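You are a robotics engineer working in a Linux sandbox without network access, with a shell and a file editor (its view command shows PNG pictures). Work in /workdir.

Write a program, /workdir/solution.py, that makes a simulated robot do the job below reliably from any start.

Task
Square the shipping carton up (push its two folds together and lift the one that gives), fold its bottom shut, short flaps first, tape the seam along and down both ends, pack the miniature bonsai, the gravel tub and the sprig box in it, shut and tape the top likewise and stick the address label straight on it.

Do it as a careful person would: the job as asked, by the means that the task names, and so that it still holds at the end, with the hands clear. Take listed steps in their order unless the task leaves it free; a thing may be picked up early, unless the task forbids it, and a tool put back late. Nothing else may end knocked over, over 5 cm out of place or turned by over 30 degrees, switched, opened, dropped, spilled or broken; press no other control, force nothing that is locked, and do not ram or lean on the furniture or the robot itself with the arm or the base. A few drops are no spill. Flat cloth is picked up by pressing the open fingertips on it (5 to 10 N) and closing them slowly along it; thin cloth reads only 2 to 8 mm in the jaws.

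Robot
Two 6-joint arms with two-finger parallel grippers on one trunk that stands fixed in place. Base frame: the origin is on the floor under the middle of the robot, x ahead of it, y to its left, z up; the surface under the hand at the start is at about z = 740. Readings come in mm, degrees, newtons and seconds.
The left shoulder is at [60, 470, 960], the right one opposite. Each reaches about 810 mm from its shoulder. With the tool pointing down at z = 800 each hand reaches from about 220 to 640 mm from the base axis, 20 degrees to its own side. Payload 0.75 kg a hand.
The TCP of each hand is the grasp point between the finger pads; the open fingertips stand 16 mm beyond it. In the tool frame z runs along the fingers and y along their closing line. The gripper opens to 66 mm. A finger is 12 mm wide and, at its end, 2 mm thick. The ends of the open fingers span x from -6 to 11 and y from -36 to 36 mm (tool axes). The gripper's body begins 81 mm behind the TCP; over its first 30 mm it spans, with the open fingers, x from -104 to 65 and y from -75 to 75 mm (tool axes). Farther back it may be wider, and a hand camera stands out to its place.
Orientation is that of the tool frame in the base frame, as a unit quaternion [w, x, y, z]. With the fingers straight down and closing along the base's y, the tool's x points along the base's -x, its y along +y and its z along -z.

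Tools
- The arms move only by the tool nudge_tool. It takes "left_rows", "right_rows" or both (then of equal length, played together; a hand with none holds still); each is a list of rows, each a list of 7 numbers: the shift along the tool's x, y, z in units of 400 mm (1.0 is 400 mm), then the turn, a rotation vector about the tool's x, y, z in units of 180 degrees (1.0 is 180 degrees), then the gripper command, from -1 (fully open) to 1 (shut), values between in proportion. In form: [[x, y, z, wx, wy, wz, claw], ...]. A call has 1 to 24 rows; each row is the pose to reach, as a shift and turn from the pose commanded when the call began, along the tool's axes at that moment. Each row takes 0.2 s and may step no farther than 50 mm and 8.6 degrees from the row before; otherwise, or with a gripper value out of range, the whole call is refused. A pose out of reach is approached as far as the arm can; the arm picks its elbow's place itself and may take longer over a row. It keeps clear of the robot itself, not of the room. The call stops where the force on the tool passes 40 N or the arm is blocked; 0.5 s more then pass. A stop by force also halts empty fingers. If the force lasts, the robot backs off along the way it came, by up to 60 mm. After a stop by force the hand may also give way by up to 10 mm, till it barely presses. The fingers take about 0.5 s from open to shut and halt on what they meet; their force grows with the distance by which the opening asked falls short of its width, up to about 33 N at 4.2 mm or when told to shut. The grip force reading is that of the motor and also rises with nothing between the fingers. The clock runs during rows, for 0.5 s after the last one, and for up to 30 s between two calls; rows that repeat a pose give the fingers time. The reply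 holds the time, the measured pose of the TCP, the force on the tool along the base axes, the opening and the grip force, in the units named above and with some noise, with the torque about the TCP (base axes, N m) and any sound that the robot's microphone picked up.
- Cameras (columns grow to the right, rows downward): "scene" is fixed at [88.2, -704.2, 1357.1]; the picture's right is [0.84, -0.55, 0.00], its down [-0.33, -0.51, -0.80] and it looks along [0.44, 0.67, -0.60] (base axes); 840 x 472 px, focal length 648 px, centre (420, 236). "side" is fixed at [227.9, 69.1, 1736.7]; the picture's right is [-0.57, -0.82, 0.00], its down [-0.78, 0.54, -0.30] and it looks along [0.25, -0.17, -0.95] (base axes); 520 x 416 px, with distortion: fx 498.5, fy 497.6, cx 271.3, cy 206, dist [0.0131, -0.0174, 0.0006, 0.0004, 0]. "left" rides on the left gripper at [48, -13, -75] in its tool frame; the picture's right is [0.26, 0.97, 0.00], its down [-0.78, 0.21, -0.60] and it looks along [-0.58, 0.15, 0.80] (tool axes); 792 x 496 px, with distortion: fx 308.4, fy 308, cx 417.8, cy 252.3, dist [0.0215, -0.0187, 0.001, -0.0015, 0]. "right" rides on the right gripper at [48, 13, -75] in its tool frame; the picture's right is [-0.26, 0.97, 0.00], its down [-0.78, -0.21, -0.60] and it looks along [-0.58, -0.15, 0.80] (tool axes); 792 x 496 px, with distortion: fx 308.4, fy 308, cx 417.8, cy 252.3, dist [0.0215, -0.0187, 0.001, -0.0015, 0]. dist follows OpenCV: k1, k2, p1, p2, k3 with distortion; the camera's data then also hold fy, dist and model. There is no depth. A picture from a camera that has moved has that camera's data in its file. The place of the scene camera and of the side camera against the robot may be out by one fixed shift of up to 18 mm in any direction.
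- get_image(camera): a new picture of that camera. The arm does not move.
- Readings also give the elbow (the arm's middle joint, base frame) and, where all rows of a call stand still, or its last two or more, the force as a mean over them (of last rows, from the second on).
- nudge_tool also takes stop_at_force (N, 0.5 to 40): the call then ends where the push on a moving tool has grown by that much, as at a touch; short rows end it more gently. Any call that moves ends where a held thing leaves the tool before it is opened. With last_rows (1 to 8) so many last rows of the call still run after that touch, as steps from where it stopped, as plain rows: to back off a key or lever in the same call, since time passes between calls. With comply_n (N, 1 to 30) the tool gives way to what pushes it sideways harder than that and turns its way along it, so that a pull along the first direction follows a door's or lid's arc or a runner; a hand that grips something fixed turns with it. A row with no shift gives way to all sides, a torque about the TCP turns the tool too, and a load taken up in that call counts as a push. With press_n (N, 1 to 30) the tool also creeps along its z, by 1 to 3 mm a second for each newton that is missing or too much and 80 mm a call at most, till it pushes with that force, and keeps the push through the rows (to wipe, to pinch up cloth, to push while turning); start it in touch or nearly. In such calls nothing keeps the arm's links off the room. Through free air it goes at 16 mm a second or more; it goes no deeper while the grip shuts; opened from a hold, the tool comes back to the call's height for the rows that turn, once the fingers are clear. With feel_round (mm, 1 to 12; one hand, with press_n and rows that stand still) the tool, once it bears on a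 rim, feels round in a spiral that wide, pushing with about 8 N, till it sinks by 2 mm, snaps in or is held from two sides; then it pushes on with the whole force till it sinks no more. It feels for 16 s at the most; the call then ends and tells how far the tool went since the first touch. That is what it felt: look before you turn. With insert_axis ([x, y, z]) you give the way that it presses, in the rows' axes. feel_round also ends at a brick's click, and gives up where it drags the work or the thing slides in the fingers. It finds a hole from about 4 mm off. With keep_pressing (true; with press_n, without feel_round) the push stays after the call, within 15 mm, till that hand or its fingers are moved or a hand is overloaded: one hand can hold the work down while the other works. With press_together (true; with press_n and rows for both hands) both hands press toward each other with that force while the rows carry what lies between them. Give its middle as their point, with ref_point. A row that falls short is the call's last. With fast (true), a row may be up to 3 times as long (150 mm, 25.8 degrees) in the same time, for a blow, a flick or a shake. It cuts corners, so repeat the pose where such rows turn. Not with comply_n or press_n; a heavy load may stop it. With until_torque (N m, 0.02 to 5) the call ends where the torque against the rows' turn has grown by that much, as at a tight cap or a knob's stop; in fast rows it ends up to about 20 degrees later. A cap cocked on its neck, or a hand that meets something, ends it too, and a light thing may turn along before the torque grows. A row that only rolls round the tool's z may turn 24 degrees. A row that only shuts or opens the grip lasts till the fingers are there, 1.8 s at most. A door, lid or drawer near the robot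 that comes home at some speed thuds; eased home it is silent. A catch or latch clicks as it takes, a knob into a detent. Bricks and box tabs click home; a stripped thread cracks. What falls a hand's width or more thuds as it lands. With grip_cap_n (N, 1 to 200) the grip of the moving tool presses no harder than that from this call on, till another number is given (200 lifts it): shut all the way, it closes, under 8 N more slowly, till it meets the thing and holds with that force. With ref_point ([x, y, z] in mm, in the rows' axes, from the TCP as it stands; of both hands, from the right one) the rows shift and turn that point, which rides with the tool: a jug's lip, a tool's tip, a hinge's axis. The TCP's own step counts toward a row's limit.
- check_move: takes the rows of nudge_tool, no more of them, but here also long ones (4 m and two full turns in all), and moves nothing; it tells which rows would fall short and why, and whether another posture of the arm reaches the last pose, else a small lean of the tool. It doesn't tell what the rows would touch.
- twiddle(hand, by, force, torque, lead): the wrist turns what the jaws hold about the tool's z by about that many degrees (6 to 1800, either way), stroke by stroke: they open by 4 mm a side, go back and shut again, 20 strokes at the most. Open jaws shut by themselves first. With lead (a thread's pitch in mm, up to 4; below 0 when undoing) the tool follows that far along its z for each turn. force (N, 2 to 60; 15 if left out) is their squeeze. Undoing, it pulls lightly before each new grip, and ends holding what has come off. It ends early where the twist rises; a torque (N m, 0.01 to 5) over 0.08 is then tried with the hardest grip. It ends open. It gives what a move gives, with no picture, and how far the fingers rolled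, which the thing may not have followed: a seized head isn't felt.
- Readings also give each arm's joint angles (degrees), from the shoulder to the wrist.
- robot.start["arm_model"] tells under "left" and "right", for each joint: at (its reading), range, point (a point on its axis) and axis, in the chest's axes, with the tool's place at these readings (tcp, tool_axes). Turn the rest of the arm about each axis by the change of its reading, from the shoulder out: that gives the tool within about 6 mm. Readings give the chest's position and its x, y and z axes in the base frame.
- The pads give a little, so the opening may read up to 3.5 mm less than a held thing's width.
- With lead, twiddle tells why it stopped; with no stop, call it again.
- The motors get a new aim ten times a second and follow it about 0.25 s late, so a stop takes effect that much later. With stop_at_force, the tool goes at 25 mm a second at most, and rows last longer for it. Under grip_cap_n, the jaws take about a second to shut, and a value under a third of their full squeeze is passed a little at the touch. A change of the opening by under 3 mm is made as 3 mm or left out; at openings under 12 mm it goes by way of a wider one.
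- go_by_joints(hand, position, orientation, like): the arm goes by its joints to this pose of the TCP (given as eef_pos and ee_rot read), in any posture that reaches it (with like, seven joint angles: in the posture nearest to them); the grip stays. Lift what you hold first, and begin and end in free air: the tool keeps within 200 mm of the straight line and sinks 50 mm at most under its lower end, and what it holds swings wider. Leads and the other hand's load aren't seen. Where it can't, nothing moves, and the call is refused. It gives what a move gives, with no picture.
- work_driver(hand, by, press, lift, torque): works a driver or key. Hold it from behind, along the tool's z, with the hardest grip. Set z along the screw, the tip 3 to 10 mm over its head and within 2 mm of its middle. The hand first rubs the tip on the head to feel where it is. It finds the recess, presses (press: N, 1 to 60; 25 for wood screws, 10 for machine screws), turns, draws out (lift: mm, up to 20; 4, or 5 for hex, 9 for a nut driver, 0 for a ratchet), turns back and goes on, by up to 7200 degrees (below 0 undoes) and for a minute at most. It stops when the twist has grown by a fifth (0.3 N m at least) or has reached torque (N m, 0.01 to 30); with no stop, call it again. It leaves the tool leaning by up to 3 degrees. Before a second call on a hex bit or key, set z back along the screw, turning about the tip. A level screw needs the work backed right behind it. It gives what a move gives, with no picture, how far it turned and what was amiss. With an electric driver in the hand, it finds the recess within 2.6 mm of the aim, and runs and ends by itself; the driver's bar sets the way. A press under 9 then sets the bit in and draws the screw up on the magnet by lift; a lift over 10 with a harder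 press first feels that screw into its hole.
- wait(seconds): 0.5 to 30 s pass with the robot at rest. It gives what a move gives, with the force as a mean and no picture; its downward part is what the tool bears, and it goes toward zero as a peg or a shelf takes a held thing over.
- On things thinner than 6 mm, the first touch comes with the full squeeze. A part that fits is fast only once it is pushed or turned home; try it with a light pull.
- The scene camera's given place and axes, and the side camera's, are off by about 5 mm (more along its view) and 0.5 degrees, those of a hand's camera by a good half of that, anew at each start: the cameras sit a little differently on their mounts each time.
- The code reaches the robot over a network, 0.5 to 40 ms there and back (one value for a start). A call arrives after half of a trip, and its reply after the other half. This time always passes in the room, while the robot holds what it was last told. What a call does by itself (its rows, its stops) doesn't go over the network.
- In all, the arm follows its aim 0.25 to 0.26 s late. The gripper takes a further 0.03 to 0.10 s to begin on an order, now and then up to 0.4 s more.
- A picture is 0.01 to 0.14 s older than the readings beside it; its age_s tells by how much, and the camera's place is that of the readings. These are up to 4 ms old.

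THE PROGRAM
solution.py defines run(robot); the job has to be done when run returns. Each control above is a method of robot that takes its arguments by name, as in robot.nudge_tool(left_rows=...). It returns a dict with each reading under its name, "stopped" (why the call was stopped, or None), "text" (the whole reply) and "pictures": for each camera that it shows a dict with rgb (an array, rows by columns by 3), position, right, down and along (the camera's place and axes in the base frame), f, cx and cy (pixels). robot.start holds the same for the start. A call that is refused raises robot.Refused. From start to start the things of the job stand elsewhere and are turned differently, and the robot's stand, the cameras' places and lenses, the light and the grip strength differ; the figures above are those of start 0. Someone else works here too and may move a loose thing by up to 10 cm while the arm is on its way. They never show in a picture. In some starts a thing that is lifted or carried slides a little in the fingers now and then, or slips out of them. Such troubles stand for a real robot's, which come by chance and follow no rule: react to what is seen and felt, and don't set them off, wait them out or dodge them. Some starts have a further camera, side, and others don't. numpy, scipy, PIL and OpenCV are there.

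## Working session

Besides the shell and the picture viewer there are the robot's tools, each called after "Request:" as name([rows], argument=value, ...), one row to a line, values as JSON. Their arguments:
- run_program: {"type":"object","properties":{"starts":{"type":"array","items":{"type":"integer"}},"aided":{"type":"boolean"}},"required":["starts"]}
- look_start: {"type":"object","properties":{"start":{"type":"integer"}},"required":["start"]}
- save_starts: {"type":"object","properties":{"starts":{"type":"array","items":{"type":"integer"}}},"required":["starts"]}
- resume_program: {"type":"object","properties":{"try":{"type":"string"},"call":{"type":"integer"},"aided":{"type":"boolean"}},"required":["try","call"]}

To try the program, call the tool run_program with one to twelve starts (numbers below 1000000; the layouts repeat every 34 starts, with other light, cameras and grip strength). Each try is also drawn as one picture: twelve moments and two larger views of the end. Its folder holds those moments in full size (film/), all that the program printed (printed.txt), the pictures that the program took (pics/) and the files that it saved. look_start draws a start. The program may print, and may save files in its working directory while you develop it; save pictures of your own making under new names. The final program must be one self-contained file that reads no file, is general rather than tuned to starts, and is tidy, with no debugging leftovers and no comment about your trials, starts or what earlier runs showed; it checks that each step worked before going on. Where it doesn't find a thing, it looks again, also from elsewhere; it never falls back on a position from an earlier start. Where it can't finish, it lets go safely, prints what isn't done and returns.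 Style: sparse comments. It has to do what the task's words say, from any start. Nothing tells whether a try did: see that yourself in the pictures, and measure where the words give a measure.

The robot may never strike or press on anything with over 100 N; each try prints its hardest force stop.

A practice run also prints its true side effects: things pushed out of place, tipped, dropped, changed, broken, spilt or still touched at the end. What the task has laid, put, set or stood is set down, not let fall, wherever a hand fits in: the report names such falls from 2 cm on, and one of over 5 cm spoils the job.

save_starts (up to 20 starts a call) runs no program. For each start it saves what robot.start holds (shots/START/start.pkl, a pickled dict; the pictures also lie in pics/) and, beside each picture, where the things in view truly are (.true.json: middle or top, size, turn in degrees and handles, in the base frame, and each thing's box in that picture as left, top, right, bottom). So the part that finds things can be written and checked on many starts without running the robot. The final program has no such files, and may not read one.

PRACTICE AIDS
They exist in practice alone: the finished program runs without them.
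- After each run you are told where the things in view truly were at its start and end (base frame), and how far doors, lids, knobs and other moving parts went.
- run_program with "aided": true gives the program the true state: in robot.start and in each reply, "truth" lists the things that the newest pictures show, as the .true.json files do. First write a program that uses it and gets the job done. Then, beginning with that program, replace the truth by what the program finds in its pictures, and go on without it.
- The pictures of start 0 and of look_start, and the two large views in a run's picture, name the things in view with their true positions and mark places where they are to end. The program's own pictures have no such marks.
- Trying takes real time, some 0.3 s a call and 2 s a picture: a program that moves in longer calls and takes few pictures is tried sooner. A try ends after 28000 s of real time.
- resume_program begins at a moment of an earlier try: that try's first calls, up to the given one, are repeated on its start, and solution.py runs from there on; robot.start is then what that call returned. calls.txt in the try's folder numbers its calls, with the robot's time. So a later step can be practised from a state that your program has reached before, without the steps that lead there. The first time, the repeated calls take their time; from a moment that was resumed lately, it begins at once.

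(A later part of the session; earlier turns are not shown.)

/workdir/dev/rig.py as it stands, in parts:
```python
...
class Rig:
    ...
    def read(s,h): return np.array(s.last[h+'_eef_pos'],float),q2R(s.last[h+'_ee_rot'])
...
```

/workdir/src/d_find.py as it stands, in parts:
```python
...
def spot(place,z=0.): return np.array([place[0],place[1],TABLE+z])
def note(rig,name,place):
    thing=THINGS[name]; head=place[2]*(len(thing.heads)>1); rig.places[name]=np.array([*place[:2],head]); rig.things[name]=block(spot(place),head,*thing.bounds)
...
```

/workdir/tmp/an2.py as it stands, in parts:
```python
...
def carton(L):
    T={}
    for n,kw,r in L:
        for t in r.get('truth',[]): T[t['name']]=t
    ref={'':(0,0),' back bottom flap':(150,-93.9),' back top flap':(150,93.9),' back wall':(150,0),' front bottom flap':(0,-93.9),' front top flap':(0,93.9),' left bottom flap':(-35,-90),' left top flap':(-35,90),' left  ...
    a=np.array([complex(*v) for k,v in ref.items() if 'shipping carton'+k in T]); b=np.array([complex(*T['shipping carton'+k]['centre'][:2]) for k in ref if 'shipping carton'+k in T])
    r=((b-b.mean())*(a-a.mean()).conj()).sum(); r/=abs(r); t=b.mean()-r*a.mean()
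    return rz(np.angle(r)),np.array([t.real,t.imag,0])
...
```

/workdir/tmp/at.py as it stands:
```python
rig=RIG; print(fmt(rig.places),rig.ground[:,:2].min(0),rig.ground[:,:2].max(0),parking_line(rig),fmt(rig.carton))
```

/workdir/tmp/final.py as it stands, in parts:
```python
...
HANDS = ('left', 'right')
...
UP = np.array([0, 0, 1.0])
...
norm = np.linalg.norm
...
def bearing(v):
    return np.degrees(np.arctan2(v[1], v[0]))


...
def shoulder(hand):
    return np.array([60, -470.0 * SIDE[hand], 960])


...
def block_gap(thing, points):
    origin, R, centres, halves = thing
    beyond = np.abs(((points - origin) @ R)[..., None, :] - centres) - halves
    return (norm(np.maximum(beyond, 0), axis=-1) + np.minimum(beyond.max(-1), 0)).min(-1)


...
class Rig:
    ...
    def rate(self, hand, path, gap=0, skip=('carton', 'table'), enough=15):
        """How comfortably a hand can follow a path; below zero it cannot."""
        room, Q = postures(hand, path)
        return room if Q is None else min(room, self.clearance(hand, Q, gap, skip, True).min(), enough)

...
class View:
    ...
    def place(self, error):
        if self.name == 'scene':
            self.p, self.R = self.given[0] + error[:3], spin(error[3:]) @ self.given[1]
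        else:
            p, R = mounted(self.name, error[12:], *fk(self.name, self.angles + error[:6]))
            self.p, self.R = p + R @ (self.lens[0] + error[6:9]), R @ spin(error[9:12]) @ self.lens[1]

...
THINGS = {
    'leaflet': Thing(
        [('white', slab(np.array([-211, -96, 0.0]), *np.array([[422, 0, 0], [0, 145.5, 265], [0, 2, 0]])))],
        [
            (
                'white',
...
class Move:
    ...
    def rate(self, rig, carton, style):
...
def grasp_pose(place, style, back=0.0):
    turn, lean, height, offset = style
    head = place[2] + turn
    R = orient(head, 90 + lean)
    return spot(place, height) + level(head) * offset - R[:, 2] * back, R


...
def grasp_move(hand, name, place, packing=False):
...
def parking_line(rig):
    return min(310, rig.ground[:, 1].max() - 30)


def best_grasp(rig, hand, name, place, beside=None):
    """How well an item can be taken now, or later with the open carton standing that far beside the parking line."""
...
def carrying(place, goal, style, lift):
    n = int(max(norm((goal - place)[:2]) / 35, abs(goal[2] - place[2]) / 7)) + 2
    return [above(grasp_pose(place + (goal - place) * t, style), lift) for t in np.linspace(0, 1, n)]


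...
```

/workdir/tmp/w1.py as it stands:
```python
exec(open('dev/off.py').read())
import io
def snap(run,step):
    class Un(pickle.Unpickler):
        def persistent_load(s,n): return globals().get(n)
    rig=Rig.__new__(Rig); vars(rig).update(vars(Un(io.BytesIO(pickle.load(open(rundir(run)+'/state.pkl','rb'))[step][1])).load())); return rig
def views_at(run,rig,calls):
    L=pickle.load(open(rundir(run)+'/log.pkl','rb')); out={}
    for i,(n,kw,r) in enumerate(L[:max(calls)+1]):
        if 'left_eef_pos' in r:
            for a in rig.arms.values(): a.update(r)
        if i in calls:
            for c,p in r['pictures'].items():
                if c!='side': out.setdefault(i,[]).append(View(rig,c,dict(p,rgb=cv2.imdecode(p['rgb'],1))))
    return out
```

```bash
cd /workdir && cat src/c_see.py
```

```text
#: Seeing
def camera_axes(picture):
    u,_,v=np.linalg.svd(np.array([picture['right'],picture['down'],picture['along']],float).T)
    return u@v
def ramp(x,low,high): return np.clip((x-low)/(high-low),0,1)
def colour_is(kind,colours):
    """How well balanced colours (log red/green, log green/blue, log brightness) suit a kind of surface."""
    a,b,light=np.moveaxis(colours,-1,0)
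    if kind=='table': return ramp(-a,.12,.22)*ramp(-np.abs(b),-.3,-.2)
    if kind=='solid': return 1-colour_is('table',colours)
    if kind=='card': return ramp(a+b,.16,.3)*ramp(a,-.02,.06)*ramp(b-.4*a,-.1,0)
    if kind=='red': return ramp(a,.4,.6)*ramp(-np.abs(b),-.45,-.33)
    if kind=='green': return ramp(-a,.15,.3)*ramp(b,.22,.4)
    if kind=='purple': return np.maximum(ramp(a,0,.12)*ramp(-b,.12,.28),ramp(np.minimum(a,-b),.01,.04)*ramp(light,.05,.2)*ramp(-a,-.35,-.25))
    if kind=='white': return ramp(-np.hypot(a,b),-.24,-.14)*ramp(light,-.1,.15)
    return ramp(-np.hypot(a,b),-.26,-.16)*ramp(-light,.35,.6)

class View:
    """A picture with balanced colours, the true place of its camera and the arms as they stood."""
    def __init__(self,rig,name,picture):
        self.name=name; self.screens=(); self.given=(np.array(picture['position'],float),camera_axes(picture))
        self.focal=np.array([picture['f'],picture.get('fy',picture['f'])]); self.centre=np.array([picture['cx'],picture['cy']])-.5
        self.dist=np.array(picture.get('dist',[0]*5),float); self.rgb=cv2.GaussianBlur(picture['rgb'].astype(np.float32),(0,0),.7)
        balls=[arm_balls(arm.hand,arm.q,arm.opening) for arm in rig.arms.values()]
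        self.balls=np.vstack([np.c_[centres[0],radii] for centres,radii in balls])
        if name=='scene': self.place(rig.scene_error)
        else:
            arm=rig[name]; self.lens=arm.lens; R=self.given[1]@arm.lens[1].T
            self.angles=arm.refined(arm.angles,self.given[0]-R@arm.lens[0],R); self.place(arm.error)
        self.balls=self.balls[norm(self.balls[:,:3]-self.p,axis=1)>self.balls[:,3]+12]
        self.balance(rig.tints)
    def balance(self,tints):
        """Takes out the camera's colour cast and exposure by the look of the table."""
        logs=np.log(self.rgb+8); self.colours=np.dstack([logs[...,0]-logs[...,1],logs[...,1]-logs[...,2],logs.mean(2)])
        points=patch(320,700,-500,440,TABLE,12)[None]; uv=self.pixels(points); colours=self.sample(self.colours,uv)
        teal=self.shows(points)&(colours[...,0]<-.18)&(np.abs(colours[...,1])<.25)&(colours[...,2]>4)
        unclipped=colours[teal&(self.sample(self.rgb,uv).max(2)<235)]; count,tint=tints.get(self.name,(40,np.zeros(2)))
        if len(unclipped)>max(count,.6*teal.sum()): tint=np.median(unclipped[:,:2],0)-[-.36,.03]; tints[self.name]=(len(unclipped),tint)
        self.colours-=np.float32([*tint,np.median(colours[teal][:,2]) if teal.sum()>30 else 5])
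    def place(self,error):
        if self.name=='scene': self.p,self.R=self.given[0]+error[:3],spin(error[3:])@self.given[1]
        else:
            p,R=mounted(self.name,error[12:],*fk(self.name,self.angles+error[:6])); self.p,self.R=p+R@(self.lens[0]+error[6:9]),R@spin(error[9:12])@self.lens[1]
    def pixels(self,points):
        local=(points-self.p)@self.R; x,y=np.moveaxis(np.clip(local[...,:2]/np.maximum(local[...,2:],1),-4,4),-1,0)
        k=self.dist; r2=np.minimum(x*x+y*y,3.2); radial=1+r2*(k[0]+r2*(k[1]+r2*k[4]))
        bent=[x*radial+2*k[2]*x*y+k[3]*(r2+2*x*x),y*radial+k[2]*(r2+2*y*y)+2*k[3]*x*y]
        return np.stack(bent,-1)*self.focal+self.centre
    def shows(self,points):
        """Whether points lie within the picture and not behind an arm or a screen."""
        uv=self.pixels(points); rays=points-self.p; depth=norm(rays,axis=-1,keepdims=True); to_balls=self.balls[:,:3]-self.p; along=rays@to_balls.T/depth
        hidden=((to_balls**2).sum(1)-along**2<self.balls[:,3]**2)&(along>0)&(along<depth+self.balls[:,3])
        shown=(rays@self.R[:,2]>15)&(uv>3).all(-1)&(uv<np.array(self.rgb.shape[1::-1])-4).all(-1)&~hidden.any(-1)
        for planes in self.screens: shown[shown]=entry(self.p,rays[shown],planes)>.97
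        return shown
    def over_table(self,points):
        """Whether points surely have the table as their background."""
        rays=points-self.p; x,y,_=(self.p+rays*(TABLE-self.p[2])/np.minimum(rays[:,2:],-1e-6)).T
        return (x>330)&(x<900)&(y>-650)&(y<390)
    def past(self,carton):
        """This view, for things that the carton may hide."""
        view=copy(self); view.screens=[faces(board) for _,board in carton.parts()] if carton else()
        return view
    def sample(self,image,uv): return cv2.remap(image,uv.astype(np.float32),None,cv2.INTER_LINEAR,borderMode=cv2.BORDER_REPLICATE)
    def votes(self,kind,points):
        """+1 where a grid of points shows that kind of surface, -1 where it shows another, 0 where it is hidden."""
        colours=self.sample(self.colours,self.pixels(points)); known=self.shows(points)*(1 if kind=='dark' else 1-colour_is('dark',colours))
        return (2*colour_is(kind,colours)-1)*known,known

def slab(corner,a,b,c): ring=corner+np.array([a*0,a,a+b,b]); return np.array([ring,ring+c])
def brick(low,high): low=np.array(low,float); return slab(low,*np.diag(high-low))
def drum(x,y,z0,z1,r0,r1=None,n=20):
    angles=np.arange(n)*360/n
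    return np.array([np.c_[x+r*cos(angles),y+r*sin(angles),np.full(n,z)] for z,r in((z0,r0),(z1,r1 or r0))])
def bar(x0,x1,y,z,half_width,half_height,radius):
    angles=np.arange(15,360,30); ring=np.c_[cos(angles),sin(angles)]; ring=np.sign(ring)*(np.array([half_width,half_height])-radius)+radius*ring+(y,z)
    return np.array([np.c_[np.full(12,x),ring] for x in(x0,x1)])
def placed(parts,p,R): return [(kind,prism@R.T+p) for kind,prism in parts]
def faces(prism):
    """Outward normals and offsets of a prism's sides and two caps."""
    ring=prism[0]; cap=cross(ring[1]-ring[0],ring[2]-ring[1]); points=np.vstack([ring,prism[:,0]])
    normals=unit(np.vstack([cross(np.roll(ring,-1,0)-ring,prism[1]-ring),cap,cap]))
    normals*=np.sign(((points-prism.mean((0,1)))*normals).sum(1))[:,None]
    return normals,(normals*points).sum(1)
def entry(eye,rays,planes):
    """Where along each ray a convex body begins; infinite if the ray misses it."""
    slope=rays@planes[0].T+1e-9; t=(planes[1]-planes[0]@eye)/slope
    near,far=np.where(slope<0,t,0).max(1),np.where(slope>0,t,np.inf).min(1)
    return np.where(near<far,near,np.inf)
def corners(parts): return np.vstack([prism.reshape(-1,3) for _,prism in parts])
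def outline(view,parts,step):
    """Points on the visible outline of the parts, as weights on their corners, with outward directions and kinds."""
    points=corners(parts); planes=[faces(prism) for _,prism in parts]; rows=[]; first=0
    for number,(kind,prism) in enumerate(parts):
        n=prism.shape[1]; front=planes[number][0]@view.p>planes[number][1]
        for i in range(n if kind else 0):
            j=(i+1)%n
            for a,b,face in((i,j,n),(n+i,n+j,n+1),(j,n+j,j)):
                if front[i]!=front[face]:
                    count=int(norm(points[first+a]-points[first+b])/step+.5); rows+=[(first+a,first+b,(k+.5)/count,number) for k in range(count)]
        first+=2*n
    a,b,t,owner=np.array(rows).reshape(-1,4).T; a,b,owner=a.astype(int),b.astype(int),owner.astype(int); index=np.arange(len(t))
    weights=np.zeros((len(t),len(points))); weights[index,a]=1-t; weights[index,b]=t
    on=weights@points; rays=on-view.p; along=unit(points[b]-points[a]); out=unit(cross(along,rays))
    out*=np.sign(((on-np.array([prism.mean((0,1)) for _,prism in parts])[owner])*out).sum(1))[:,None]
    margin=out*norm(rays,axis=1,keepdims=True)*4/view.focal[0]; kinds=np.array([kind for kind,_ in parts])[owner]; keep=view.shows(on)&view.shows(on+margin)
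    probes=np.vstack([rays+margin*t for t in(.12,.5,1)])
    for (kind,_),body in zip(parts,planes):
        keep&=entry(view.p,probes,body).reshape(3,-1).min(0)>np.where((kinds==kind)|(kinds=='solid'),9,1)
    uv=view.pixels(on); normal=unit((view.pixels(on+along)-uv)[:,::-1]*[1,-1]+1e-9)
    normal*=np.sign(((view.pixels(on+out)-uv)*normal).sum(1))[:,None]
    return weights[keep],uv[keep],normal[keep],kinds[keep]
def edges(view,parts,reach,step):
    """Where the picture shows the parts' outline, searched up to reach pixels to either side."""
    weights,uv,normal,kinds=outline(view,parts,step)
    if not len(uv): return weights,uv,normal,0
    offsets=np.arange(-reach-4,reach+4.1,.5); line=uv[:,None]+normal[:,None]*offsets[:,None]; colours=view.sample(view.colours,line); rgb=view.sample(view.rgb,line)
    inside=np.zeros(line.shape[:2]); dark=colour_is('dark',colours)*np.isin(kinds,('card','solid'))[:,None]
    for kind in set(kinds): inside[kinds==kind]=colour_is(kind,colours[kinds==kind])
    inside*=1-dark; outside=(1-inside)*(1-dark); slope=norm(rgb[:,9:-7]-rgb[:,7:-9],axis=2)
    gate=np.maximum(inside[:,3:-13],inside[:,:-16])*np.minimum(outside[:,13:-3],outside[:,16:])
    peak=np.pad((slope[:,1:-1]>=slope[:,:-2])&(slope[:,1:-1]>=slope[:,2:]),((0,0),(1,1)))
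    score=peak*(gate>.4)*(slope>4)*np.sqrt(slope)*gate/(1+(offsets[8:-8]/reach)**2); k=score.argmax(1); found=score.max(1)>0
    before,at,after=(slope[np.arange(len(k)),np.clip(k+i,0,slope.shape[1]-1)] for i in(-1,0,1))
    shift=offsets[8:-8][k]+.25*(before-after)/np.minimum(before-2*at+after,-1e-6)
    vague=(dark.max(1)>.5)|(inside[:,-6:].mean(1)>.5)&~view.over_table(weights@corners(parts))
    return weights[found],(uv+normal*shift[:,None])[found],normal[found],(found|~vague).sum()
def solve(errors,x,guess,spread,scale,groups=None):
    """Robust least squares near a guess. Each group of errors may share a small shift of its picture."""
    J=np.stack([(errors(x+step)-errors(x-step))*5 for step in np.eye(len(x))*.1],1); e=errors(x); prior=1/np.asarray(spread,float)**2; start=x-guess
    if groups is not None: J=np.c_[J,groups]; prior=np.r_[prior,[1.5]*groups.shape[1]]; start=np.r_[start,np.zeros(groups.shape[1])]
    step=np.zeros(len(prior))
    for width in scale*np.array([3,2,1.4,1,1,1]):
        weight=.25/(1+((e+J@step)/width)**2)**2; H=J.T@(J*weight[:,None])+np.diag(prior)
        step=-np.linalg.solve(H,J.T@(weight*e)+prior*start)
    return x+step[:len(x)],e+J@step,np.sqrt(np.diag(np.linalg.inv(H)))[:len(x)]
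def fit(views,shape,guess,spread,reaches=(24,12,6,4),step=7.):
    """Fits the numbers of a shape to its outline. Returns them, the share of outline confirmed, and their uncertainty."""
    x=guess=np.array(guess,float)
    for reach in reaches:
        seen=[edges(view,shape(x),reach,step) for view in views]; total=sum(s[3] for s in seen)
        if sum(len(s[1]) for s in seen)<10: return guess,0.,np.array(spread,float)
        def errors(x):
            points=corners(shape(x))
            return np.concatenate([((view.pixels(weights@points)-uv)*normal).sum(1) for view,(weights,uv,normal,_) in zip(views,seen)])
        groups=np.vstack([np.kron(np.eye(len(views))[k],s[2]) for k,s in enumerate(seen)])
        x,left,doubt=solve(errors,x,guess,spread,max(1.5,reach/3),groups)
    close=np.concatenate([np.maximum(2,1.8*view.focal[0]/norm(s[0]@corners(shape(x))-view.p,axis=1)) for view,s in zip(views,seen)])
    return x,(np.abs(left)<close).sum()/total,doubt
def search(views,marks,low,high,heads,cell=5.,taken=()):
    """Best place and heading on the table for marks (kind, points on the thing), with the share of votes for it."""
    size=int(max(np.hypot(*points[:,:2].T).max() for _,points in marks)/cell)+1
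    X,Y=np.meshgrid(*(np.arange(a-size*cell,b+(size+1)*cell,cell) for a,b in zip(low,high))); layers=[]
    for kind,points in marks:
        heights=np.round(points[:,2]/6)*6
        for z in set(heights):
            votes,known=np.sum([view.votes(kind,np.dstack([X,Y,X*0+TABLE+z])) for view in views],0)
            layers.append(((votes/(known+.5)).astype(np.float32),points[heights==z]))
    best=(-np.inf,None); barred=sum(block_gap(thing,np.dstack([X,Y,X*0+TABLE+9])[size:-size,size:-size])<10 for thing in taken)
    for head in heads:
        score=-1e4*barred
        for votes,points in layers:
            kernel=np.zeros((2*size+1,)*2,np.float32); i,j=(np.round(points@rz(head).T/cell).astype(int)+size).T[:2]; np.add.at(kernel,(j,i),1)
            score=score+cv2.matchTemplate(votes,kernel,cv2.TM_CCORR)
        j,i=np.unravel_index(score.argmax(),score.shape); share=score[j,i]/sum(len(points) for _,points in marks)
        if share>best[0]: best=(share,np.array([low[0]+i*cell,low[1]+j*cell,head]))
    return best[::-1]
def patch(x0,x1,y0,y1,z,step=10):
    return np.array([(x,y,z) for x in np.linspace(x0,x1,int((x1-x0)/step)+1) for y in np.linspace(y0,y1,int((y1-y0)/step)+1)],float)

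FLAPS=('left','right','front','back')
class Carton:
    """The carton's state. u runs along the seam, v across it and z along the tube; the flaps at +z are the ones worked on."""
    BOARD,FLAP,TOP=3.5,76.3,57.2
    def __init__(self,x,y,head,shear=90.,lying=False,closed_below=False):
        self.x,self.y,self.head,self.shear,self.lying,self.closed_below=x,y,head,shear,lying,closed_below
        self.left=self.right=self.front=self.back=0.
    def but(self,**changes): other=copy(self); vars(other).update(changes); return other
    def toward(self,goal,t): return self.but(**{key:getattr(self,key)*(1-t)+getattr(goal,key)*t for key in('x','y','head','shear')})
    @property
    def d(self): return level(self.head)
    @property
    def v(self): return level(self.head+90)
    @property
    def mid(self): return np.array([self.x,self.y,TABLE+(self.TOP if self.closed_below else 131.5)])
    def at(self,u,v,z):
        """A point from the standing carton's middle, or from the table under the lying carton's lower wall."""
        return np.array([self.x,self.y,TABLE if self.lying else self.mid[2]])+self.d*u+self.v*v+UP*z
    def wall(self,name):
        """Middle, outward and lengthwise direction, length and hinge height of a wall of the standing carton."""
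        slant=level(self.head+self.shear); sign=-1 if name in('left','front') else 1
        if name in('left','right'): middle,out,along,length,hinge=self.d*110,level(self.head+self.shear-90),slant,150,51.8
        else: middle,out,along,length,hinge=slant*75,self.v,self.d,220,55.7
        return self.mid+sign*(middle+out*self.BOARD/2),sign*out,along,length,hinge
    def flap(self,name,angle,radius,off=0.,along=0.):
        middle,out,way,_,hinge=self.wall(name)
        return middle+UP*hinge+radius*(UP*cos(angle)-out*sin(angle))+off*(out*cos(angle)+UP*sin(angle))+way*along
    def parts(self):
        boards=[]
        for name in FLAPS:
            middle,out,along,length,hinge=self.wall(name); width=length-(7 if length<200 else 5)
            boards.append(slab(middle-along*length/2-out*self.BOARD/2-UP*hinge,along*length,UP*2*hinge,out*self.BOARD))
            for up,angle in((UP,getattr(self,name)),(-UP,90*self.closed_below)):
                way,thick=up*cos(angle)-out*sin(angle),(out*cos(angle)+up*sin(angle))*self.BOARD
                boards.append(slab(middle+up*hinge-along*width/2-thick/2,along*width,way*self.FLAP,thick))
        boards=np.array(boards)
        if self.lying: boards=(boards-self.mid)@spin(self.d*90).T+self.at(75*cos(self.shear),0,self.BOARD+75*sin(self.shear))
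        return [('card',board) for board in boards]
    def block(self):
        points=corners(self.parts()); local=(points-points.mean(0))@rz(self.head)
        return block(points.mean(0),self.head,(local.min(0),local.max(0)))
    def marks(self):
        t=np.array(list(product((.08,.36,.64,.92),repeat=2))); boards=[board.mean(0) for _,board in self.but(x=0,y=0,head=0).parts()]
        return [('card',np.vstack([b[0]+t[:,:1]*(b[1]-b[0])+t[:,1:]*(b[3]-b[0]) for b in boards])-UP*TABLE)]
    def fitted(self,views,reaches,spreads):
        def state(x): return self.but(**dict(zip(spreads,x)))
        x,share,doubt=fit(views,lambda x:state(x).parts(),[getattr(self,key) for key in spreads],list(spreads.values()),reaches)
        return state(x),share,max(doubt[0],doubt[1],2*doubt[2])
    def support(self,views,flap=None):
        """How much more of the outline, and of a short flap's free edge, is found than missed."""
        parts=self.parts(); total=sum(2*len(found)-expected for _,found,_,expected in(edges(view,parts,5,7.) for view in views))
        for view in views*(flap in HANDS):
            tip=np.array([self.flap(flap,getattr(self,flap),self.FLAP,0,along) for along in range(-63,64,7)]); across=unit(cross(tip[-1]-tip[0],tip-view.p))
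            light=view.sample(view.colours,view.pixels(tip[:,None]+across[:,None]*np.arange(-5,6)[:,None]))[...,2]
            total+=(view.past(self).shows(tip)*np.sign(np.abs(light[:,3:]-light[:,:-3]).max(1)-.1)).sum()
        return total
    def matched(self,views,loose=(),place=25,shear=3):
        """The state that the views show, the share of its outline confirmed and its uncertainty. Only loose flaps may have moved."""
        spreads={'x':place,'y':place,'head':place/3,'shear':shear}; state=self.fitted(views,(24,12,6),spreads)[0]
        for name in loose:
            change=max((change for change in range(-110,111,5) if -35<getattr(self,name)+change<96),key=lambda change:state.but(**{name:getattr(self,name)+change}).support(views,name)-abs(change)**.5*1.5)
            state=state.but(**{name:getattr(self,name)+change})
        state,share,doubt=state.fitted(views,(8,5,4),{**spreads,**dict.fromkeys(FLAPS*(not self.lying),2)})
        return state.but(**{name:getattr(self,name) for name in FLAPS if name not in loose}),share,doubt
    def settled(self): return self.but(**dict.fromkeys(FLAPS,90)) if self.front+self.back>140 else self
    def sought(self,views,reach):
        middle=np.array([self.x,self.y]); (x,y,head),_=search(views,self.marks(),middle-reach,middle+reach,self.head+np.arange(-45,46,5),8)
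        return self.but(x=x,y=y,head=head)
```

```bash
cd /workdir && ./out 113_start60 '.' 200 | head -24; cat > tmp/p60.py <<'EOF'
exec(open('tmp/w1.py').read())
rig=snap('113_start60',1); print(rig.places,rig.carton.__dict__,parking_line(rig),rig.edge)
note(rig,'bonsai',np.array([469,286,0.])); note(rig,'gravel tub',np.array([359,286,0.]))
name='sprig box'; place=rig.places[name]
for hand in HANDS:
    move=grasp_move(hand,name,place); print(hand,best_grasp(rig,hand,name,place),[(s,round(move.rate(rig,rig.carton,s))) for s in move.styles if move.rate(rig,rig.carton,s)>0])
g=rig.ground; print(g[:,0].min(),g[:,0].max(),g[:,1].max())
for y in range(200,420,20): print(y,[round(max(best_grasp(rig,'left',name,np.array([x,y,h]),245) for h in(0,45,90,135))) for x in range(260,570,30)])
EOF
python3 tmp/p60.py 2>&1 | cut -c1-600
```

```text
# runs/113_start60
== 0 find the things #0
48 share 84 <528,-217,-93.4 s2.0L 0,0,0,0> |T 536,-219 y-94 t0 lw2
56 leaflet=813,-350,-94 tape gun=520,-582,12.6 label=535,106,-92 sprig box=486,-26,-10.3 gravel tub=348,81,0 bonsai=288,-11.6,0 0,242
== 1 make room for the carton #56
60 take gravel tub 351,85,0 |T 360,81,771 y124 t0 300,0,45,0
64 opening 49
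70 parked gravel tub 350,290,22 20
77 take bonsai 345,-79,0 |T 352,-82,783 y19 t0 300,-20,28,0
83 opening 52
89 parked bonsai 460,290,38 20
Trouble in the step "make room for the carton": there is no place for the sprig box
make_room:826 take:792 close_in:761 <lambda>:826 parking:818
110 review <526,-219,-93.2 s2.6L 0,0,0,0> 89 |T 536,-219 y-94 t0 lw2
Trouble in the step "make room for the carton": there is no place for the sprig box
make_room:826 take:792 close_in:761 <lambda>:826 parking:818
131 review <527,-219,-93.1 s2.2L 0,0,0,0> 96 |T 536,-219 y-94 t0 lw2
Trouble in the step "make room for the carton": there is no place for the sprig box
make_room:826 take:792 close_in:761 <lambda>:826 parking:818
152 review <526,-219,-93.1 s2.3L 0,0,0,0> 93 |T 536,-219 y-94 t0 lw2
Trouble in the step "make room for the carton": there is no place for the sprig box
make_room:826 take:792 close_in:761 <lambda>:826 parking:818
173 review <526,-218,-93.3 s2.3L 0,0,0,0> 88 |T 536,-219 y-94 t0 lw2
Trouble in the step "make room for the carton": there is no place for the sprig box
{'leaflet': array([ 812.7, -350.3,  -93.7]), 'tape gun': array([ 520.4, -582.2,   12.6]), 'label': array([535.5, 105.9, -92.5]), 'sprig box': array([486. , -26.3, -10.3]), 'gravel tub': array([348.1,  81. ,   0. ]), 'bonsai': array([288.5, -11.6,  -0. ])} {'x': np.float64(528.0699855778788), 'y': np.float64(-217.3941504614854), 'head': np.float64(-93.4107989984763), 'shear': 2, 'lying': True, 'closed_below': False, 'left': 0.0, 'right': 0.0, 'front': 0.0, 'back': 0.0} 290.0 [  0. 242.]
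left 10.0 [((0, -35, 24, 0), 7), ((180, 35, 24, 0), 7), ((0, -48, 24, 0), 9), ((180, 48, 24, 0), 9), ((180, 20, 24, 24), 5), ((0, -35, 24, 24), 2), ((180, 35, 24, 24), 12), ((0, -48, 24, 24), 6), ((180, 48, 24, 24), 12), ((0, -20, 24, -24), 5), ((0, -35, 24, -24), 12), ((180, 35, 24, -24), 2), ((0, -48, 24, -24), 12), ((180, 48, 24, -24), 6)]
right 10.0 [((0, -20, 24, 0), 7), ((180, 20, 24, 0), 7), ((0, -35, 24, 0), 10), ((180, 35, 24, 0), 10), ((0, -48, 24, 0), 9), ((180, 48, 24, 0), 9), ((0, -20, 24, 24), 0), ((180, 20, 24, 24), 10), ((0, -35, 24, 24), 6), ((180, 35, 24, 24), 12), ((0, -48, 24, 24), 7), ((180, 48, 24, 24), 11), ((0, -20, 24, -24), 10), ((180, 20, 24, -24), 0), ((0, -35, 24, -24), 12), ((180, 35, 24, -24), 6), ((0, -48, 24, -24), 11), ((180, 48, 24, -24), 7)]
280.0 550.0 320.0
200 [4, 0, -14, -14, -14, -14, -14, -13, 10, 10, 10]
220 [6, 3, 3, 2, 0, -6, -5, 0, -3, 6, 10]
240 [10, 10, 10, -11, -3, -8, -3, -5, -1, 10, 10]
260 [10, 10, 10, -11, -3, -8, -3, -5, 9, 10, 10]
280 [10, 10, 10, 5, 0, -7, 0, -5, 1, 9, 10]
300 [10, 10, 10, 8, -3, -12, -3, -5, 8, 10, 10]
320 [10, 10, 10, 9, 6, 2, 2, 6, 9, 10, 10]
340 [10, 10, 10, 10, 10, 10, 9, 9, 10, 10, 10]
360 [10, 10, 10, 10, 10, 10, 10, 10, 10, 10, 10]
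380 [10, 10, 10, 10, 10, 10, 10, 10, 10, 10, 10]
400 [9, 10, 10, 10, 10, 10, 10, 10, 10, 10, 10]
```

```bash
cd /workdir && cat >> tmp/p60.py <<'EOF'
import time,collections
hand='left'
others=[thing for other,thing in rig.things.items() if other!=name]; radius=norm(THINGS[name].bounds[0][1][:2]); skip=(name,'table')
def room(points): return np.min([block_gap(thing,points) for thing in others],0)
line=parking_line(rig); points=rig.ground[(room(rig.ground+UP*9)>radius+8)&(rig.ground[:,1]>=line-70)]; print(points[:,:2])
move=grasp_move(hand,name,place); styles=[s for s in move.styles if move.rate(rig,rig.carton,s)>=5]
for point in points[::3]:
  for turn in(0,30,-30,60,-60,90,-90):
    swing=bearing(point-shoulder(hand))-bearing(spot(place)-shoulder(hand)); goal=np.array([*point[:2],place[2]+swing+turn])
    print(point[:2],turn,round(best_grasp(rig,'left',name,goal,245)),round(best_grasp(rig,'left',name,goal,290)),[round(rig.rate(hand,carrying(place,goal,style,105)[::3]+[grasp_pose(goal,style,back) for back in(0,95)],66,skip)) for style in styles])
EOF
python3 tmp/p60.py 2>&1 | tail -n +16 | cut -c1-200 | head -70;  tail -22 tmp/d0.txt | grep -v ^ok | cut -c1-100
```

```text
[[550. 230.]]
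[550. 230.] 0 3 3 [-21, -21, -32, -32, -28, -28, -28, -28, -28, -28]
[550. 230.] 30 10 10 [-18, -18, -27, -27, -28, -27, -38, -28, -38, -27]
[550. 230.] -30 2 2 [-16, -29, -27, -32, -25, -21, -37, -21, -37, -29]
[550. 230.] 60 3 5 [-37, -42, -99, -99, -99, -99, -99, -99, -99, -99]
[550. 230.] -60 10 10 [-43, -62, -47, -120, -71, -31, -37, -35, -73, -115]
[550. 230.] 90 9 9 [-99, -99, -99, -99, -99, -99, -99, -99, -99, -99]
[550. 230.] -90 9 9 [-22, -54, -37, -77, -56, -26, -87, -30, -33, -76]
11: The carton is packed, taped and labelled.
12: The carton is packed, taped and labelled.
13: The carton is packed, taped and labelled.
14: The carton is packed, taped and labelled.
15: The carton is packed, taped and labelled.
16: The carton is packed, taped and labelled.
17: The carton is packed, taped and labelled.
18: The carton is packed, taped and labelled.
19: The carton is packed, taped and labelled.
20: The carton is packed, taped and labelled.
21: 
```

```bash
cd /workdir && tail -34 tmp/d0.txt | grep -v '^ok' | cut -c1-100 | tail -14; cat dev/dry_more.py; cat dev/off.py | head -30; cat dev/hook.py | head -80
```

```text
9: The carton is packed, taped and labelled.
10: The carton is packed, taped and labelled.
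11: The carton is packed, taped and labelled.
12: The carton is packed, taped and labelled.
13: The carton is packed, taped and labelled.
14: The carton is packed, taped and labelled.
15: The carton is packed, taped and labelled.
16: The carton is packed, taped and labelled.
17: The carton is packed, taped and labelled.
18: The carton is packed, taped and labelled.
19: The carton is packed, taped and labelled.
20: The carton is packed, taped and labelled.
21: The carton is packed, taped and labelled.
22: 
View.past=lambda s,c:s
_n=[0]
def _rips(s): _n[0]+=20; return _n[0]
Stroke.rips=property(_rips)
def search(views,marks,low,high,heads,cell=5,taken=()): return LAY['carton'].copy(),1.
View.balls=np.zeros((0,4))
_E=pickle.load(open('/workdir/tmp/edges.pkl','rb'))
def safe_ground(views): return _E[START%34][1]
def front_edge(views):
    g=safe_ground(0); x=g[:,0].min()-45; e=_E[START%34][0][1]
    return np.array([0,e if abs(e-x)<28 else x])
_skip=DBG_SKIP
def DBG_SKIP(rig,n):
    _skip(rig,n)
    if os.environ.get('AT')==str(n): exec(open('tmp/at.py').read(),globals()); raise SystemExit
INSIDE=TRUE
Carton.support=lambda s,*a:0
_pry=pry
def pry(rig,entry):
    _pry(rig,entry); expect(rig,rig.carton.but(shear=5)); return entry
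if os.environ.get('INJECT'):
    def _inj(step):
        done=[]
        def f(rig):
            if not done and rig.carton is not None: done.append(1); recover(rig)
            step(rig)
        return f
    STEPS=tuple((n,_inj(s)) for n,s in STEPS)
# offline helpers: rebuild Views from logs
import sys,pickle,glob,json,time,os
os.chdir('/workdir')
for f in sorted(glob.glob('src/[a-y]_*.py')): exec(compile(open(f).read(),f,'exec'))
def DBG(*a,**k): pass
np.set_printoptions(suppress=True,linewidth=190,precision=1)
DQ={7:{'left':[.57,-.08,.19,-1.95,.07,-.21],'right':[-1.09,.26,.15,4.09,-1.73,1.7]},1:{'left':[.08,.22,-.36,-.13,.24,3.56],'right':[-.11,-.09,.37,.55,-.93,.25]}}
def rundir(d): return sorted(glob.glob(f'runs/{d}*'))[0]
def load(d):
    L=[l for l in pickle.load(open(rundir(d)+'/log.pkl','rb')) if l[0]!='note']
    for n,kw,r in L:
        for p in r['pictures'].values(): p['rgb']=cv2.imdecode(p['rgb'],1)
    return L
def shot(s):
    st=pickle.load(open(f'shots/{s}/start.pkl','rb')); T={}
    for f in glob.glob(f'shots/{s}/pics/*.true.json'):
        for t in json.load(open(f))['things']: T[t['name']]=t
    st['truth']=list(T.values()); return st
class Fake:
    def __init__(s,st): s.start=st
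def names(r): return {t['name'].replace('shipping carton ','').replace('shipping ',''):t for t in r.get('truth',[])}
def replay(L,rig):
    for i,(n,kw,r) in enumerate(L):
        if 'left_eef_pos' in r:
            for a in rig.arms.values(): a.update(r)
        if n in('get_image','start'):
            for c,p in r['pictures'].items():
                if c!='side': yield i,View(rig,c,p),names(r)
def draw(v,parts,reach=4,step=7.,z=1):
    im=cv2.resize(np.clip(v.rgb,0,255).astype(np.uint8)[...,::-1],None,fx=z,fy=z,interpolation=cv2.INTER_CUBIC)

# ---- dev hooks ----
import sys,pickle,io,base64,traceback
class Log:
    def __init__(s,robot): s.r=robot; s.start=dict(robot.start,pictures={h:dict(position=[0,0,0],right=[1,0,0],down=[0,1,0],along=[0,0,1]) for h in HANDS}) if STATE else robot.start; s.Refused=robot.Refused; s.log=[('start',{},robot.start)]; s.truth={}; s.take(robot.start)
    def take(s,r):
        if 'truth' in r: s.now={t['name'].replace('shipping carton ','').replace('shipping ',''):t for t in r['truth']}; s.truth.update(s.now)
    def __getattr__(s,n):
        def f(**kw):
            r=getattr(s.r,n)(**kw); s.take(r); s.log.append((n,kw,dict(r,pictures={c:dict(p,rgb=cv2.imencode('.jpg',p['rgb'],[1,96])[1]) for c,p in r.get('pictures',{}).items()}))); return r
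        return f
    now={}
class Pk(pickle.Pickler):
    def persistent_id(s,o):
        if isinstance(o,type) and o.__module__==Rig.__module__: return o.__name__
        if isinstance(o,Log): return 'ROBOT'
class Un(pickle.Unpickler):
    def persistent_load(s,n): return globals()[n]
SNAP={}; ROBOT=None; RIG=None
def ncall(): return OFFSET+len(ROBOT.log)-1
def fmt(x):
    if isinstance(x,Carton): return '<%.0f,%.0f,%.1f s%.1f%s %s>'%(x.x,x.y,x.head,x.shear,'L'*x.lying+'B'*x.closed_below,fmt(np.array([x.left,x.right,x.front,x.back])))
    if isinstance(x,dict): return ' '.join(f'{k}={fmt(v)}' for k,v in x.items())
    if isinstance(x,(np.ndarray,list,tuple)): return ','.join(fmt(v) for v in x)
    if isinstance(x,(float,np.floating)): return ('%.1f'%x).replace('-0.0','0').replace('.0','') if abs(x)<20 else '%.0f'%x
    return str(x)
def DBG(*a): print(ncall(),*map(fmt,a))
def DBG_TRACE(): print(*[l.strip().split(', ')[-1][3:]+':'+l.split('line ')[1].split(',')[0] for l in traceback.format_exc().split('\n') if l.strip().startswith('File')][1:])
def TRUE(name='carton'):
    T=ROBOT.now
    if name!='carton':
        t=next((t for n,t in T.items() if name in n and 'feeder' not in n),None); return '|T '+(fmt(t['centre'])+' y%.0f t%s'%(t['yaw'],t.get('tilt')) if t else '-')
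    c=T.get('carton'); k=T.get('back wall'); o='|T '
    if c: o+=fmt((np.array(c['centre'][:2])+k['centre'][:2])/2 if k and c['centre'][2]>760 else c['centre'][:2])+' y%.0f t%s '%(c['yaw'],c['tilt'])
    return o+' '.join(''.join(w[0] if w!='back' else 'k' for w in n.split()[:2])+'%.0f'%T[n]['now'] for n in sorted(T) if 'now' in T[n] and abs(T[n]['now'])>=1 and n not in('back wall','right wall') and('wall' in n or 'flap' in n) and not(n.split()[1]=='bottom' and 'left top flap' in T and RIG.carton and RIG.carton.closed_below))
def MISS(*hands): return ' '.join(h[0]+':'+fmt(RIG[h].miss) for h in hands or HANDS)
def DBG_SKIP(rig,number):
    global RIG; RIG=rig
    if number<FIRST: return True
    if number==FIRST and STATE:
        vars(rig).update(vars(Un(io.BytesIO(base64.b64decode(STATE))).load()))
    f=io.BytesIO(); Pk(f).dump(rig); SNAP[number]=(ncall(),f.getvalue())
    if number>LAST: raise SystemExit
    print(f'== {number} {STEPS[number][0]} #{ncall()}')
real_run=run
def run(robot):
    global ROBOT
    old=sys.stdout; sys.stdout=open('out.txt','w'); ROBOT=Log(robot)
    try:
        real_run(ROBOT); f=io.BytesIO(); Pk(f).dump(RIG); SNAP.setdefault(len(STEPS),(ncall(),f.getvalue()))
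    except SystemExit: pass
    except Exception: print(traceback.format_exc(limit=-3))
    finally:
        n,kw,r=ROBOT.log[0]; ROBOT.log[0]=(n,kw,dict(r,pictures={c:dict(p,rgb=cv2.imencode('.jpg',p['rgb'],[1,96])[1]) for c,p in r.get('pictures',{}).items()}))
        pickle.dump(ROBOT.log,open('log.pkl','wb')); pickle.dump(SNAP,open('state.pkl','wb')); print('end',ncall(),ROBOT.log[-1][2].get('t')); sys.stdout.close(); sys.stdout=old
def DBG_LOOK(*a,cam='scene',of=None,inside=None): ROBOT.get_image(camera=cam); DBG(*a,MISS(),INSIDE(inside) if inside else TRUE(of or 'carton'))
def INSIDE(name):
    T=ROBOT.truth; t=next((t for n,t in T.items() if name in n and 'feeder' not in n),None); c,k=T['carton'],T['back wall']; mid=(np.array(c['centre'])+k['centre'])/2; d=RIG.carton.head+wrap(c['yaw']-RIG.carton.head,180)
    return '|uvz '+fmt((np.array(t['centre'])-mid)@rz(d))+' y%.0f t%s'%(wrap(t['yaw']-d,90),t.get('tilt'))+('' if any(name in n for n in ROBOT.now) else ' OLD')
```

```bash
cd /workdir && kill -- -$(cat /tmp/bash_jobs.1000/8024763065e4/pid); grep -n "gun_out\|GUNS" src/*.py | cut -c1-260; sed -n '/^def take_gun/,$p' src/i_tape.py | head -60; grep -n "def within_reach" -A14 src/g_flaps.py
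```

```text
src/b_rig.py:62:        self.things={}; self.places={}; self.packed=[]; self.carton=self.gun=self.gun_home=None; self.gun_out=self.turning=self.label_laid=False; self.label_turn=0; self.edge=self.ground=None; self.heard=''; self.scene_error=np.zeros(6); self.t
src/d_find.py:46:GUNS=('tape gun','overturned gun',*ON_EDGE)
src/d_find.py:55:    taken=[rig.things[other] for other in('leaflet','label',*GUNS*(name not in GUNS)) if other!=name and other in rig.things]
src/d_find.py:65:    if not found and name not in GUNS[1:]: DBG('not found',name,guess,votes*100,place,share*100,doubt,TRUE(name.replace('overturned ','')))
src/d_find.py:69:    views=[view.past(rig.carton) for view in views]; names=GUNS if name in GUNS and not any(gun in rig.things for gun in GUNS) and rig.gun_out else[name]
src/d_find.py:92:    for k,target in enumerate([near]*2*(near is not None)+[(330,220),(530,200),(400,400),(420,-50),(620,-150),(480,-480),(650,-560)][::-1 if name in GUNS else 1]):
src/i_tape.py:25:    return Move('right',lambda _,style:[gun_grasp(place,style,up) for up in(80,0,150)],styles,50,GUNS,3)
src/i_tape.py:41:    if rig.gun_home is None or not rig.gun_out and norm((place-rig.gun_home)[:2])>35: rig.gun_home=place
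src/i_tape.py:42:    rig.gun_out=True; rig['right'].exert(UP*3); rig.move('right',*gun_grasp(place,style,90),step=12); see_grip(rig); DBG('grip',rig.gun); rig.move('right',*gun_grasp(place,style,150),step=15)
src/i_tape.py:46:    if not rig.gun_out: return
src/i_tape.py:53:    rig.gun_out=False
src/i_tape.py:58:    return Move('right',lambda _,style:skimming([handle_pose(name,place+way*t,-68,style) for t in shares]),list(product((90,75,105,62,118),(180,0))),50,GUNS,99)
src/i_tape.py:64:    return Move('right',lambda _,style:skimming([(*by_tip(start+way*t,orient(head,*style)),gap) for t in shares]),list(product((70,55,85,40),(0,180))),50,GUNS,99)
src/i_tape.py:73:    return Move('right',path,list(product((62,70,55),(180,0),(1,-1))),50,GUNS,99)
src/i_tape.py:82:    def room(way): return min(block_gap(thing,outline@rz((place+way)[2]).T+spot(place+way)).min() for other,thing in rig.things.items() if other not in GUNS)
src/i_tape.py:95:        name=next(name for name in GUNS if name in rig.things)
src/y_run.py:41:    if rig.gun_out: rig.things={name:thing for name,thing in rig.things.items() if name not in GUNS}
src/y_run.py:43:        if name in rig.things or name in rig.packed or name in(arm.held for arm in rig.arms.values()) or name in GUNS and set(GUNS)&set(rig.things): continue
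src/y_run.py:46:    if rig.gun_out and not rig['right'].held: right_gun(rig); rest(rig,'right')
def take_gun(rig):
    place,style=close_in(rig,'right','tape gun',lambda place:gun_style(rig,place),lambda place,style:gun_move(place).path(None,style),50); DBG('gun',place,style,TRUE('tape gun'))
    close_on_handle(rig,gun_grasp(place,style)); hold_gun(rig,np.r_[GUN_GRIP[:3],style[0]-6,0,0]); del rig.things['tape gun']
    if rig.gun_home is None or not rig.gun_out and norm((place-rig.gun_home)[:2])>35: rig.gun_home=place
    rig.gun_out=True; rig['right'].exert(UP*3); rig.move('right',*gun_grasp(place,style,90),step=12); see_grip(rig); DBG('grip',rig.gun); rig.move('right',*gun_grasp(place,style,150),step=15)
def put_gun(rig):
    """Lays the tape gun down where it was taken from, unless it lies there."""
    right=rig['right']; place=rig.gun_home
    if not rig.gun_out: return
    if not right.held: take_gun(rig)
    style=gun_style(rig,place); rig.travel('right',gun_grasp(place,style,150),None,[gun_grasp(place,style)]); right.exert(UP*3); rig.move('right',*gun_grasp(place,style,30),step=15); rig.settle('right')
    right.exert(); rig.move('right',*gun_grasp(place,style,-2),step=8); right.hold(None); rig.grip(['right'],46); note(rig,'tape gun',place); rig.move('right',*gun_grasp(place,style,80))
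    if not locate(rig,rig.look('right','scene'),'tape gun',place): find(rig,'tape gun',('right',))
    off=rig.places['tape gun']-place; DBG('gun back',off,TRUE('tape gun'))
    if norm(off[:2])>28 or abs(off[2])>15: raise Trouble('the tape gun is not back in its place')
    rig.gun_out=False
def handle_pose(name,place,x,style): return spot(place,28)+rz(place[2])@[x,17 if name=='overturned gun' else -17,0],orient(place[2],*style)
def skimming(poses): return [above(poses[0],80),*poses,above(poses[-1],80)]
def slide_move(name,place,way):
    shares=np.linspace(0,1,int(max(norm(way[:2])/15,abs(way[2])/6))+2)
    return Move('right',lambda _,style:skimming([handle_pose(name,place+way*t,-68,style) for t in shares]),list(product((90,75,105,62,118),(180,0))),50,GUNS,99)
def tow_move(name,place,way):
    """Fingertips pressed on the roll draw the gun along, or pull it over if it stands on edge."""
    start=spot(place,58)+rz(place[2])@[37,5,0]; gap=50
    if name in ON_EDGE: start=spot(place,54)+rz(place[2])@THINGS[name].parts[1][1].mean((0,1))+unit(way)*10; gap=14
    head=bearing(start-shoulder('right')); shares=np.linspace(0,1,int(norm(way)/10)+2)
    return Move('right',lambda _,style:skimming([(*by_tip(start+way*t,orient(head,*style)),gap) for t in shares]),list(product((70,55,85,40),(0,180))),50,GUNS,99)
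def press_on_roll(rig,pose):
    rig.move('right',*above(pose,12)); rig.settle('right'); rig['right'].exert(-UP*7); rig.move('right',*pose,step=5)
def roll_move(place):
    """Raises the handle's end until the gun hangs in line with the fingers, rolls it half round and lowers it."""
    def path(_,style):
        pitch,roll,way=style; p,R=handle_pose('overturned gun',place,-128,(pitch,roll))
        arc=[p+272*(level(place[2])*(1-cos(angle))+UP*sin(angle)) for angle in np.linspace(0,pitch,16)]
        return skimming([*((point,R) for point in arc),*((arc[-1]+UP*12,R@rz(way*turn)) for turn in range(0,181,12)),*((point,R@rz(180)) for point in arc[::-1])])
    return Move('right',path,list(product((62,70,55),(180,0),(1,-1))),50,GUNS,99)
def workable(rig,name,place):
    """Whether a gun lying there can be rolled over or, if it is the right way up, be taken for taping."""
    rating,style=(gun_move if name=='tape gun' else roll_move)(place).best(rig,rig.carton,2)
    return rating>0 and(name!='tape gun' or style[0]<=55)
def righting(rig,name,place):
    """The next thing to do with a fallen gun: lay it flat, roll it over, or bring it nearer to a better place. Returns the path, the way to take hold and the goal."""
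    if name=='overturned gun' and workable(rig,name,place): move=roll_move(place); return move.path(None,move.best(rig,rig.carton,2)[1]),partial(close_on_handle,force=14),place
    outline=corners(THINGS[name].parts)[::3]; x,y,head=rig.gun_home
    def room(way): return min(block_gap(thing,outline@rz((place+way)[2]).T+spot(place+way)).min() for other,thing in rig.things.items() if other not in GUNS)
    whole=[np.r_[goal[:2]-place[:2],wrap(goal[2]-place[2])] for goal in map(np.array,product((min(x,510),470),(y,-545),(head,30,-30))) if workable(rig,name,goal)]
    whole+=[way-[0,0,360*np.sign(way[2])] for way in whole]+[way*[1,1,.5] for way in whole]
    turning=[way*share for share in(1,.6,.3) for way in whole]; straight=[way*[1,1,0] for way in turning if norm(way[:2])>20]
    if name in ON_EDGE: turning,straight=[],sorted((level(place[2]+side)*80 for side in(-90,90)),key=lambda way:norm((place+way-rig.gun_home)[:2]))+straight
    for way,mover,take_hold in[*((way,slide_move,close_on_handle) for way in turning),*((way,tow_move,press_on_roll) for way in straight)]:
        if min(room(way*t) for t in np.linspace(0,1,12))<min(5,room(0*way)-3): continue
        move=mover(name,place,way); rating,style=move.best(rig,rig.carton,2)
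        if rating>-1: return move.path(None,style),take_hold,place+way
    raise Trouble('the fallen tape gun is out of reach')
def right_gun(rig):
    """Gets a gun that has fallen to where it can be taken, and the right way up."""
    for _ in range(9):
        name=next(name for name in GUNS if name in rig.things)
        if name=='tape gun' and workable(rig,name,rig.places[name]): return
        place,_=close_in(rig,'right',name,lambda place:righting(rig,name,place),lambda place,planned:planned[0],50); path,take_hold,goal=righting(rig,name,place); DBG('right gun',name,place,goal)
71:def within_reach(rig,moves,place):
72-    """Brings the carton to its place if it has come to stand where the moves cannot be made."""
73-    if can_make(rig,moves): return
74-    goal=place(rig)
75-    if apart(goal,rig.carton)<5: return
76-    if rig.carton.front>70: return carry_caged(rig,goal)
77-    name=max(('front','back'),key=lambda name:crease_move(name,goal).best(rig,rig.carton)[0])
78-    free_flap(rig,name,pinch_flap(rig,name,goal),getattr(rig.carton,name))
79-def crease(rig,name,goal=None):
80-    """Bends a long flap inward until it stays half shut; first it may carry the carton by that flap."""
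81-    for attempt in range(3):
82-        roll=pinch_flap(rig,name,None if attempt else goal); carton,left=rig.carton,rig['left']; angles=np.linspace(getattr(carton,name),70+4*attempt,4)
83-        def arc(start,end): return {'left':[crease_pose(carton,name,roll,a) for a in np.linspace(start,end,7)[1:]]}
84-        for start,end in zip(angles,angles[1:]): left.exert(-UP*8,cross(carton.wall(name)[1],UP)*(.6-.46*sin(end))); rig.play(arc(start,end))
85-        DBG_LOOK('creased'); rig.wait(15); left.exert(); rig.play(arc(end,40))
```

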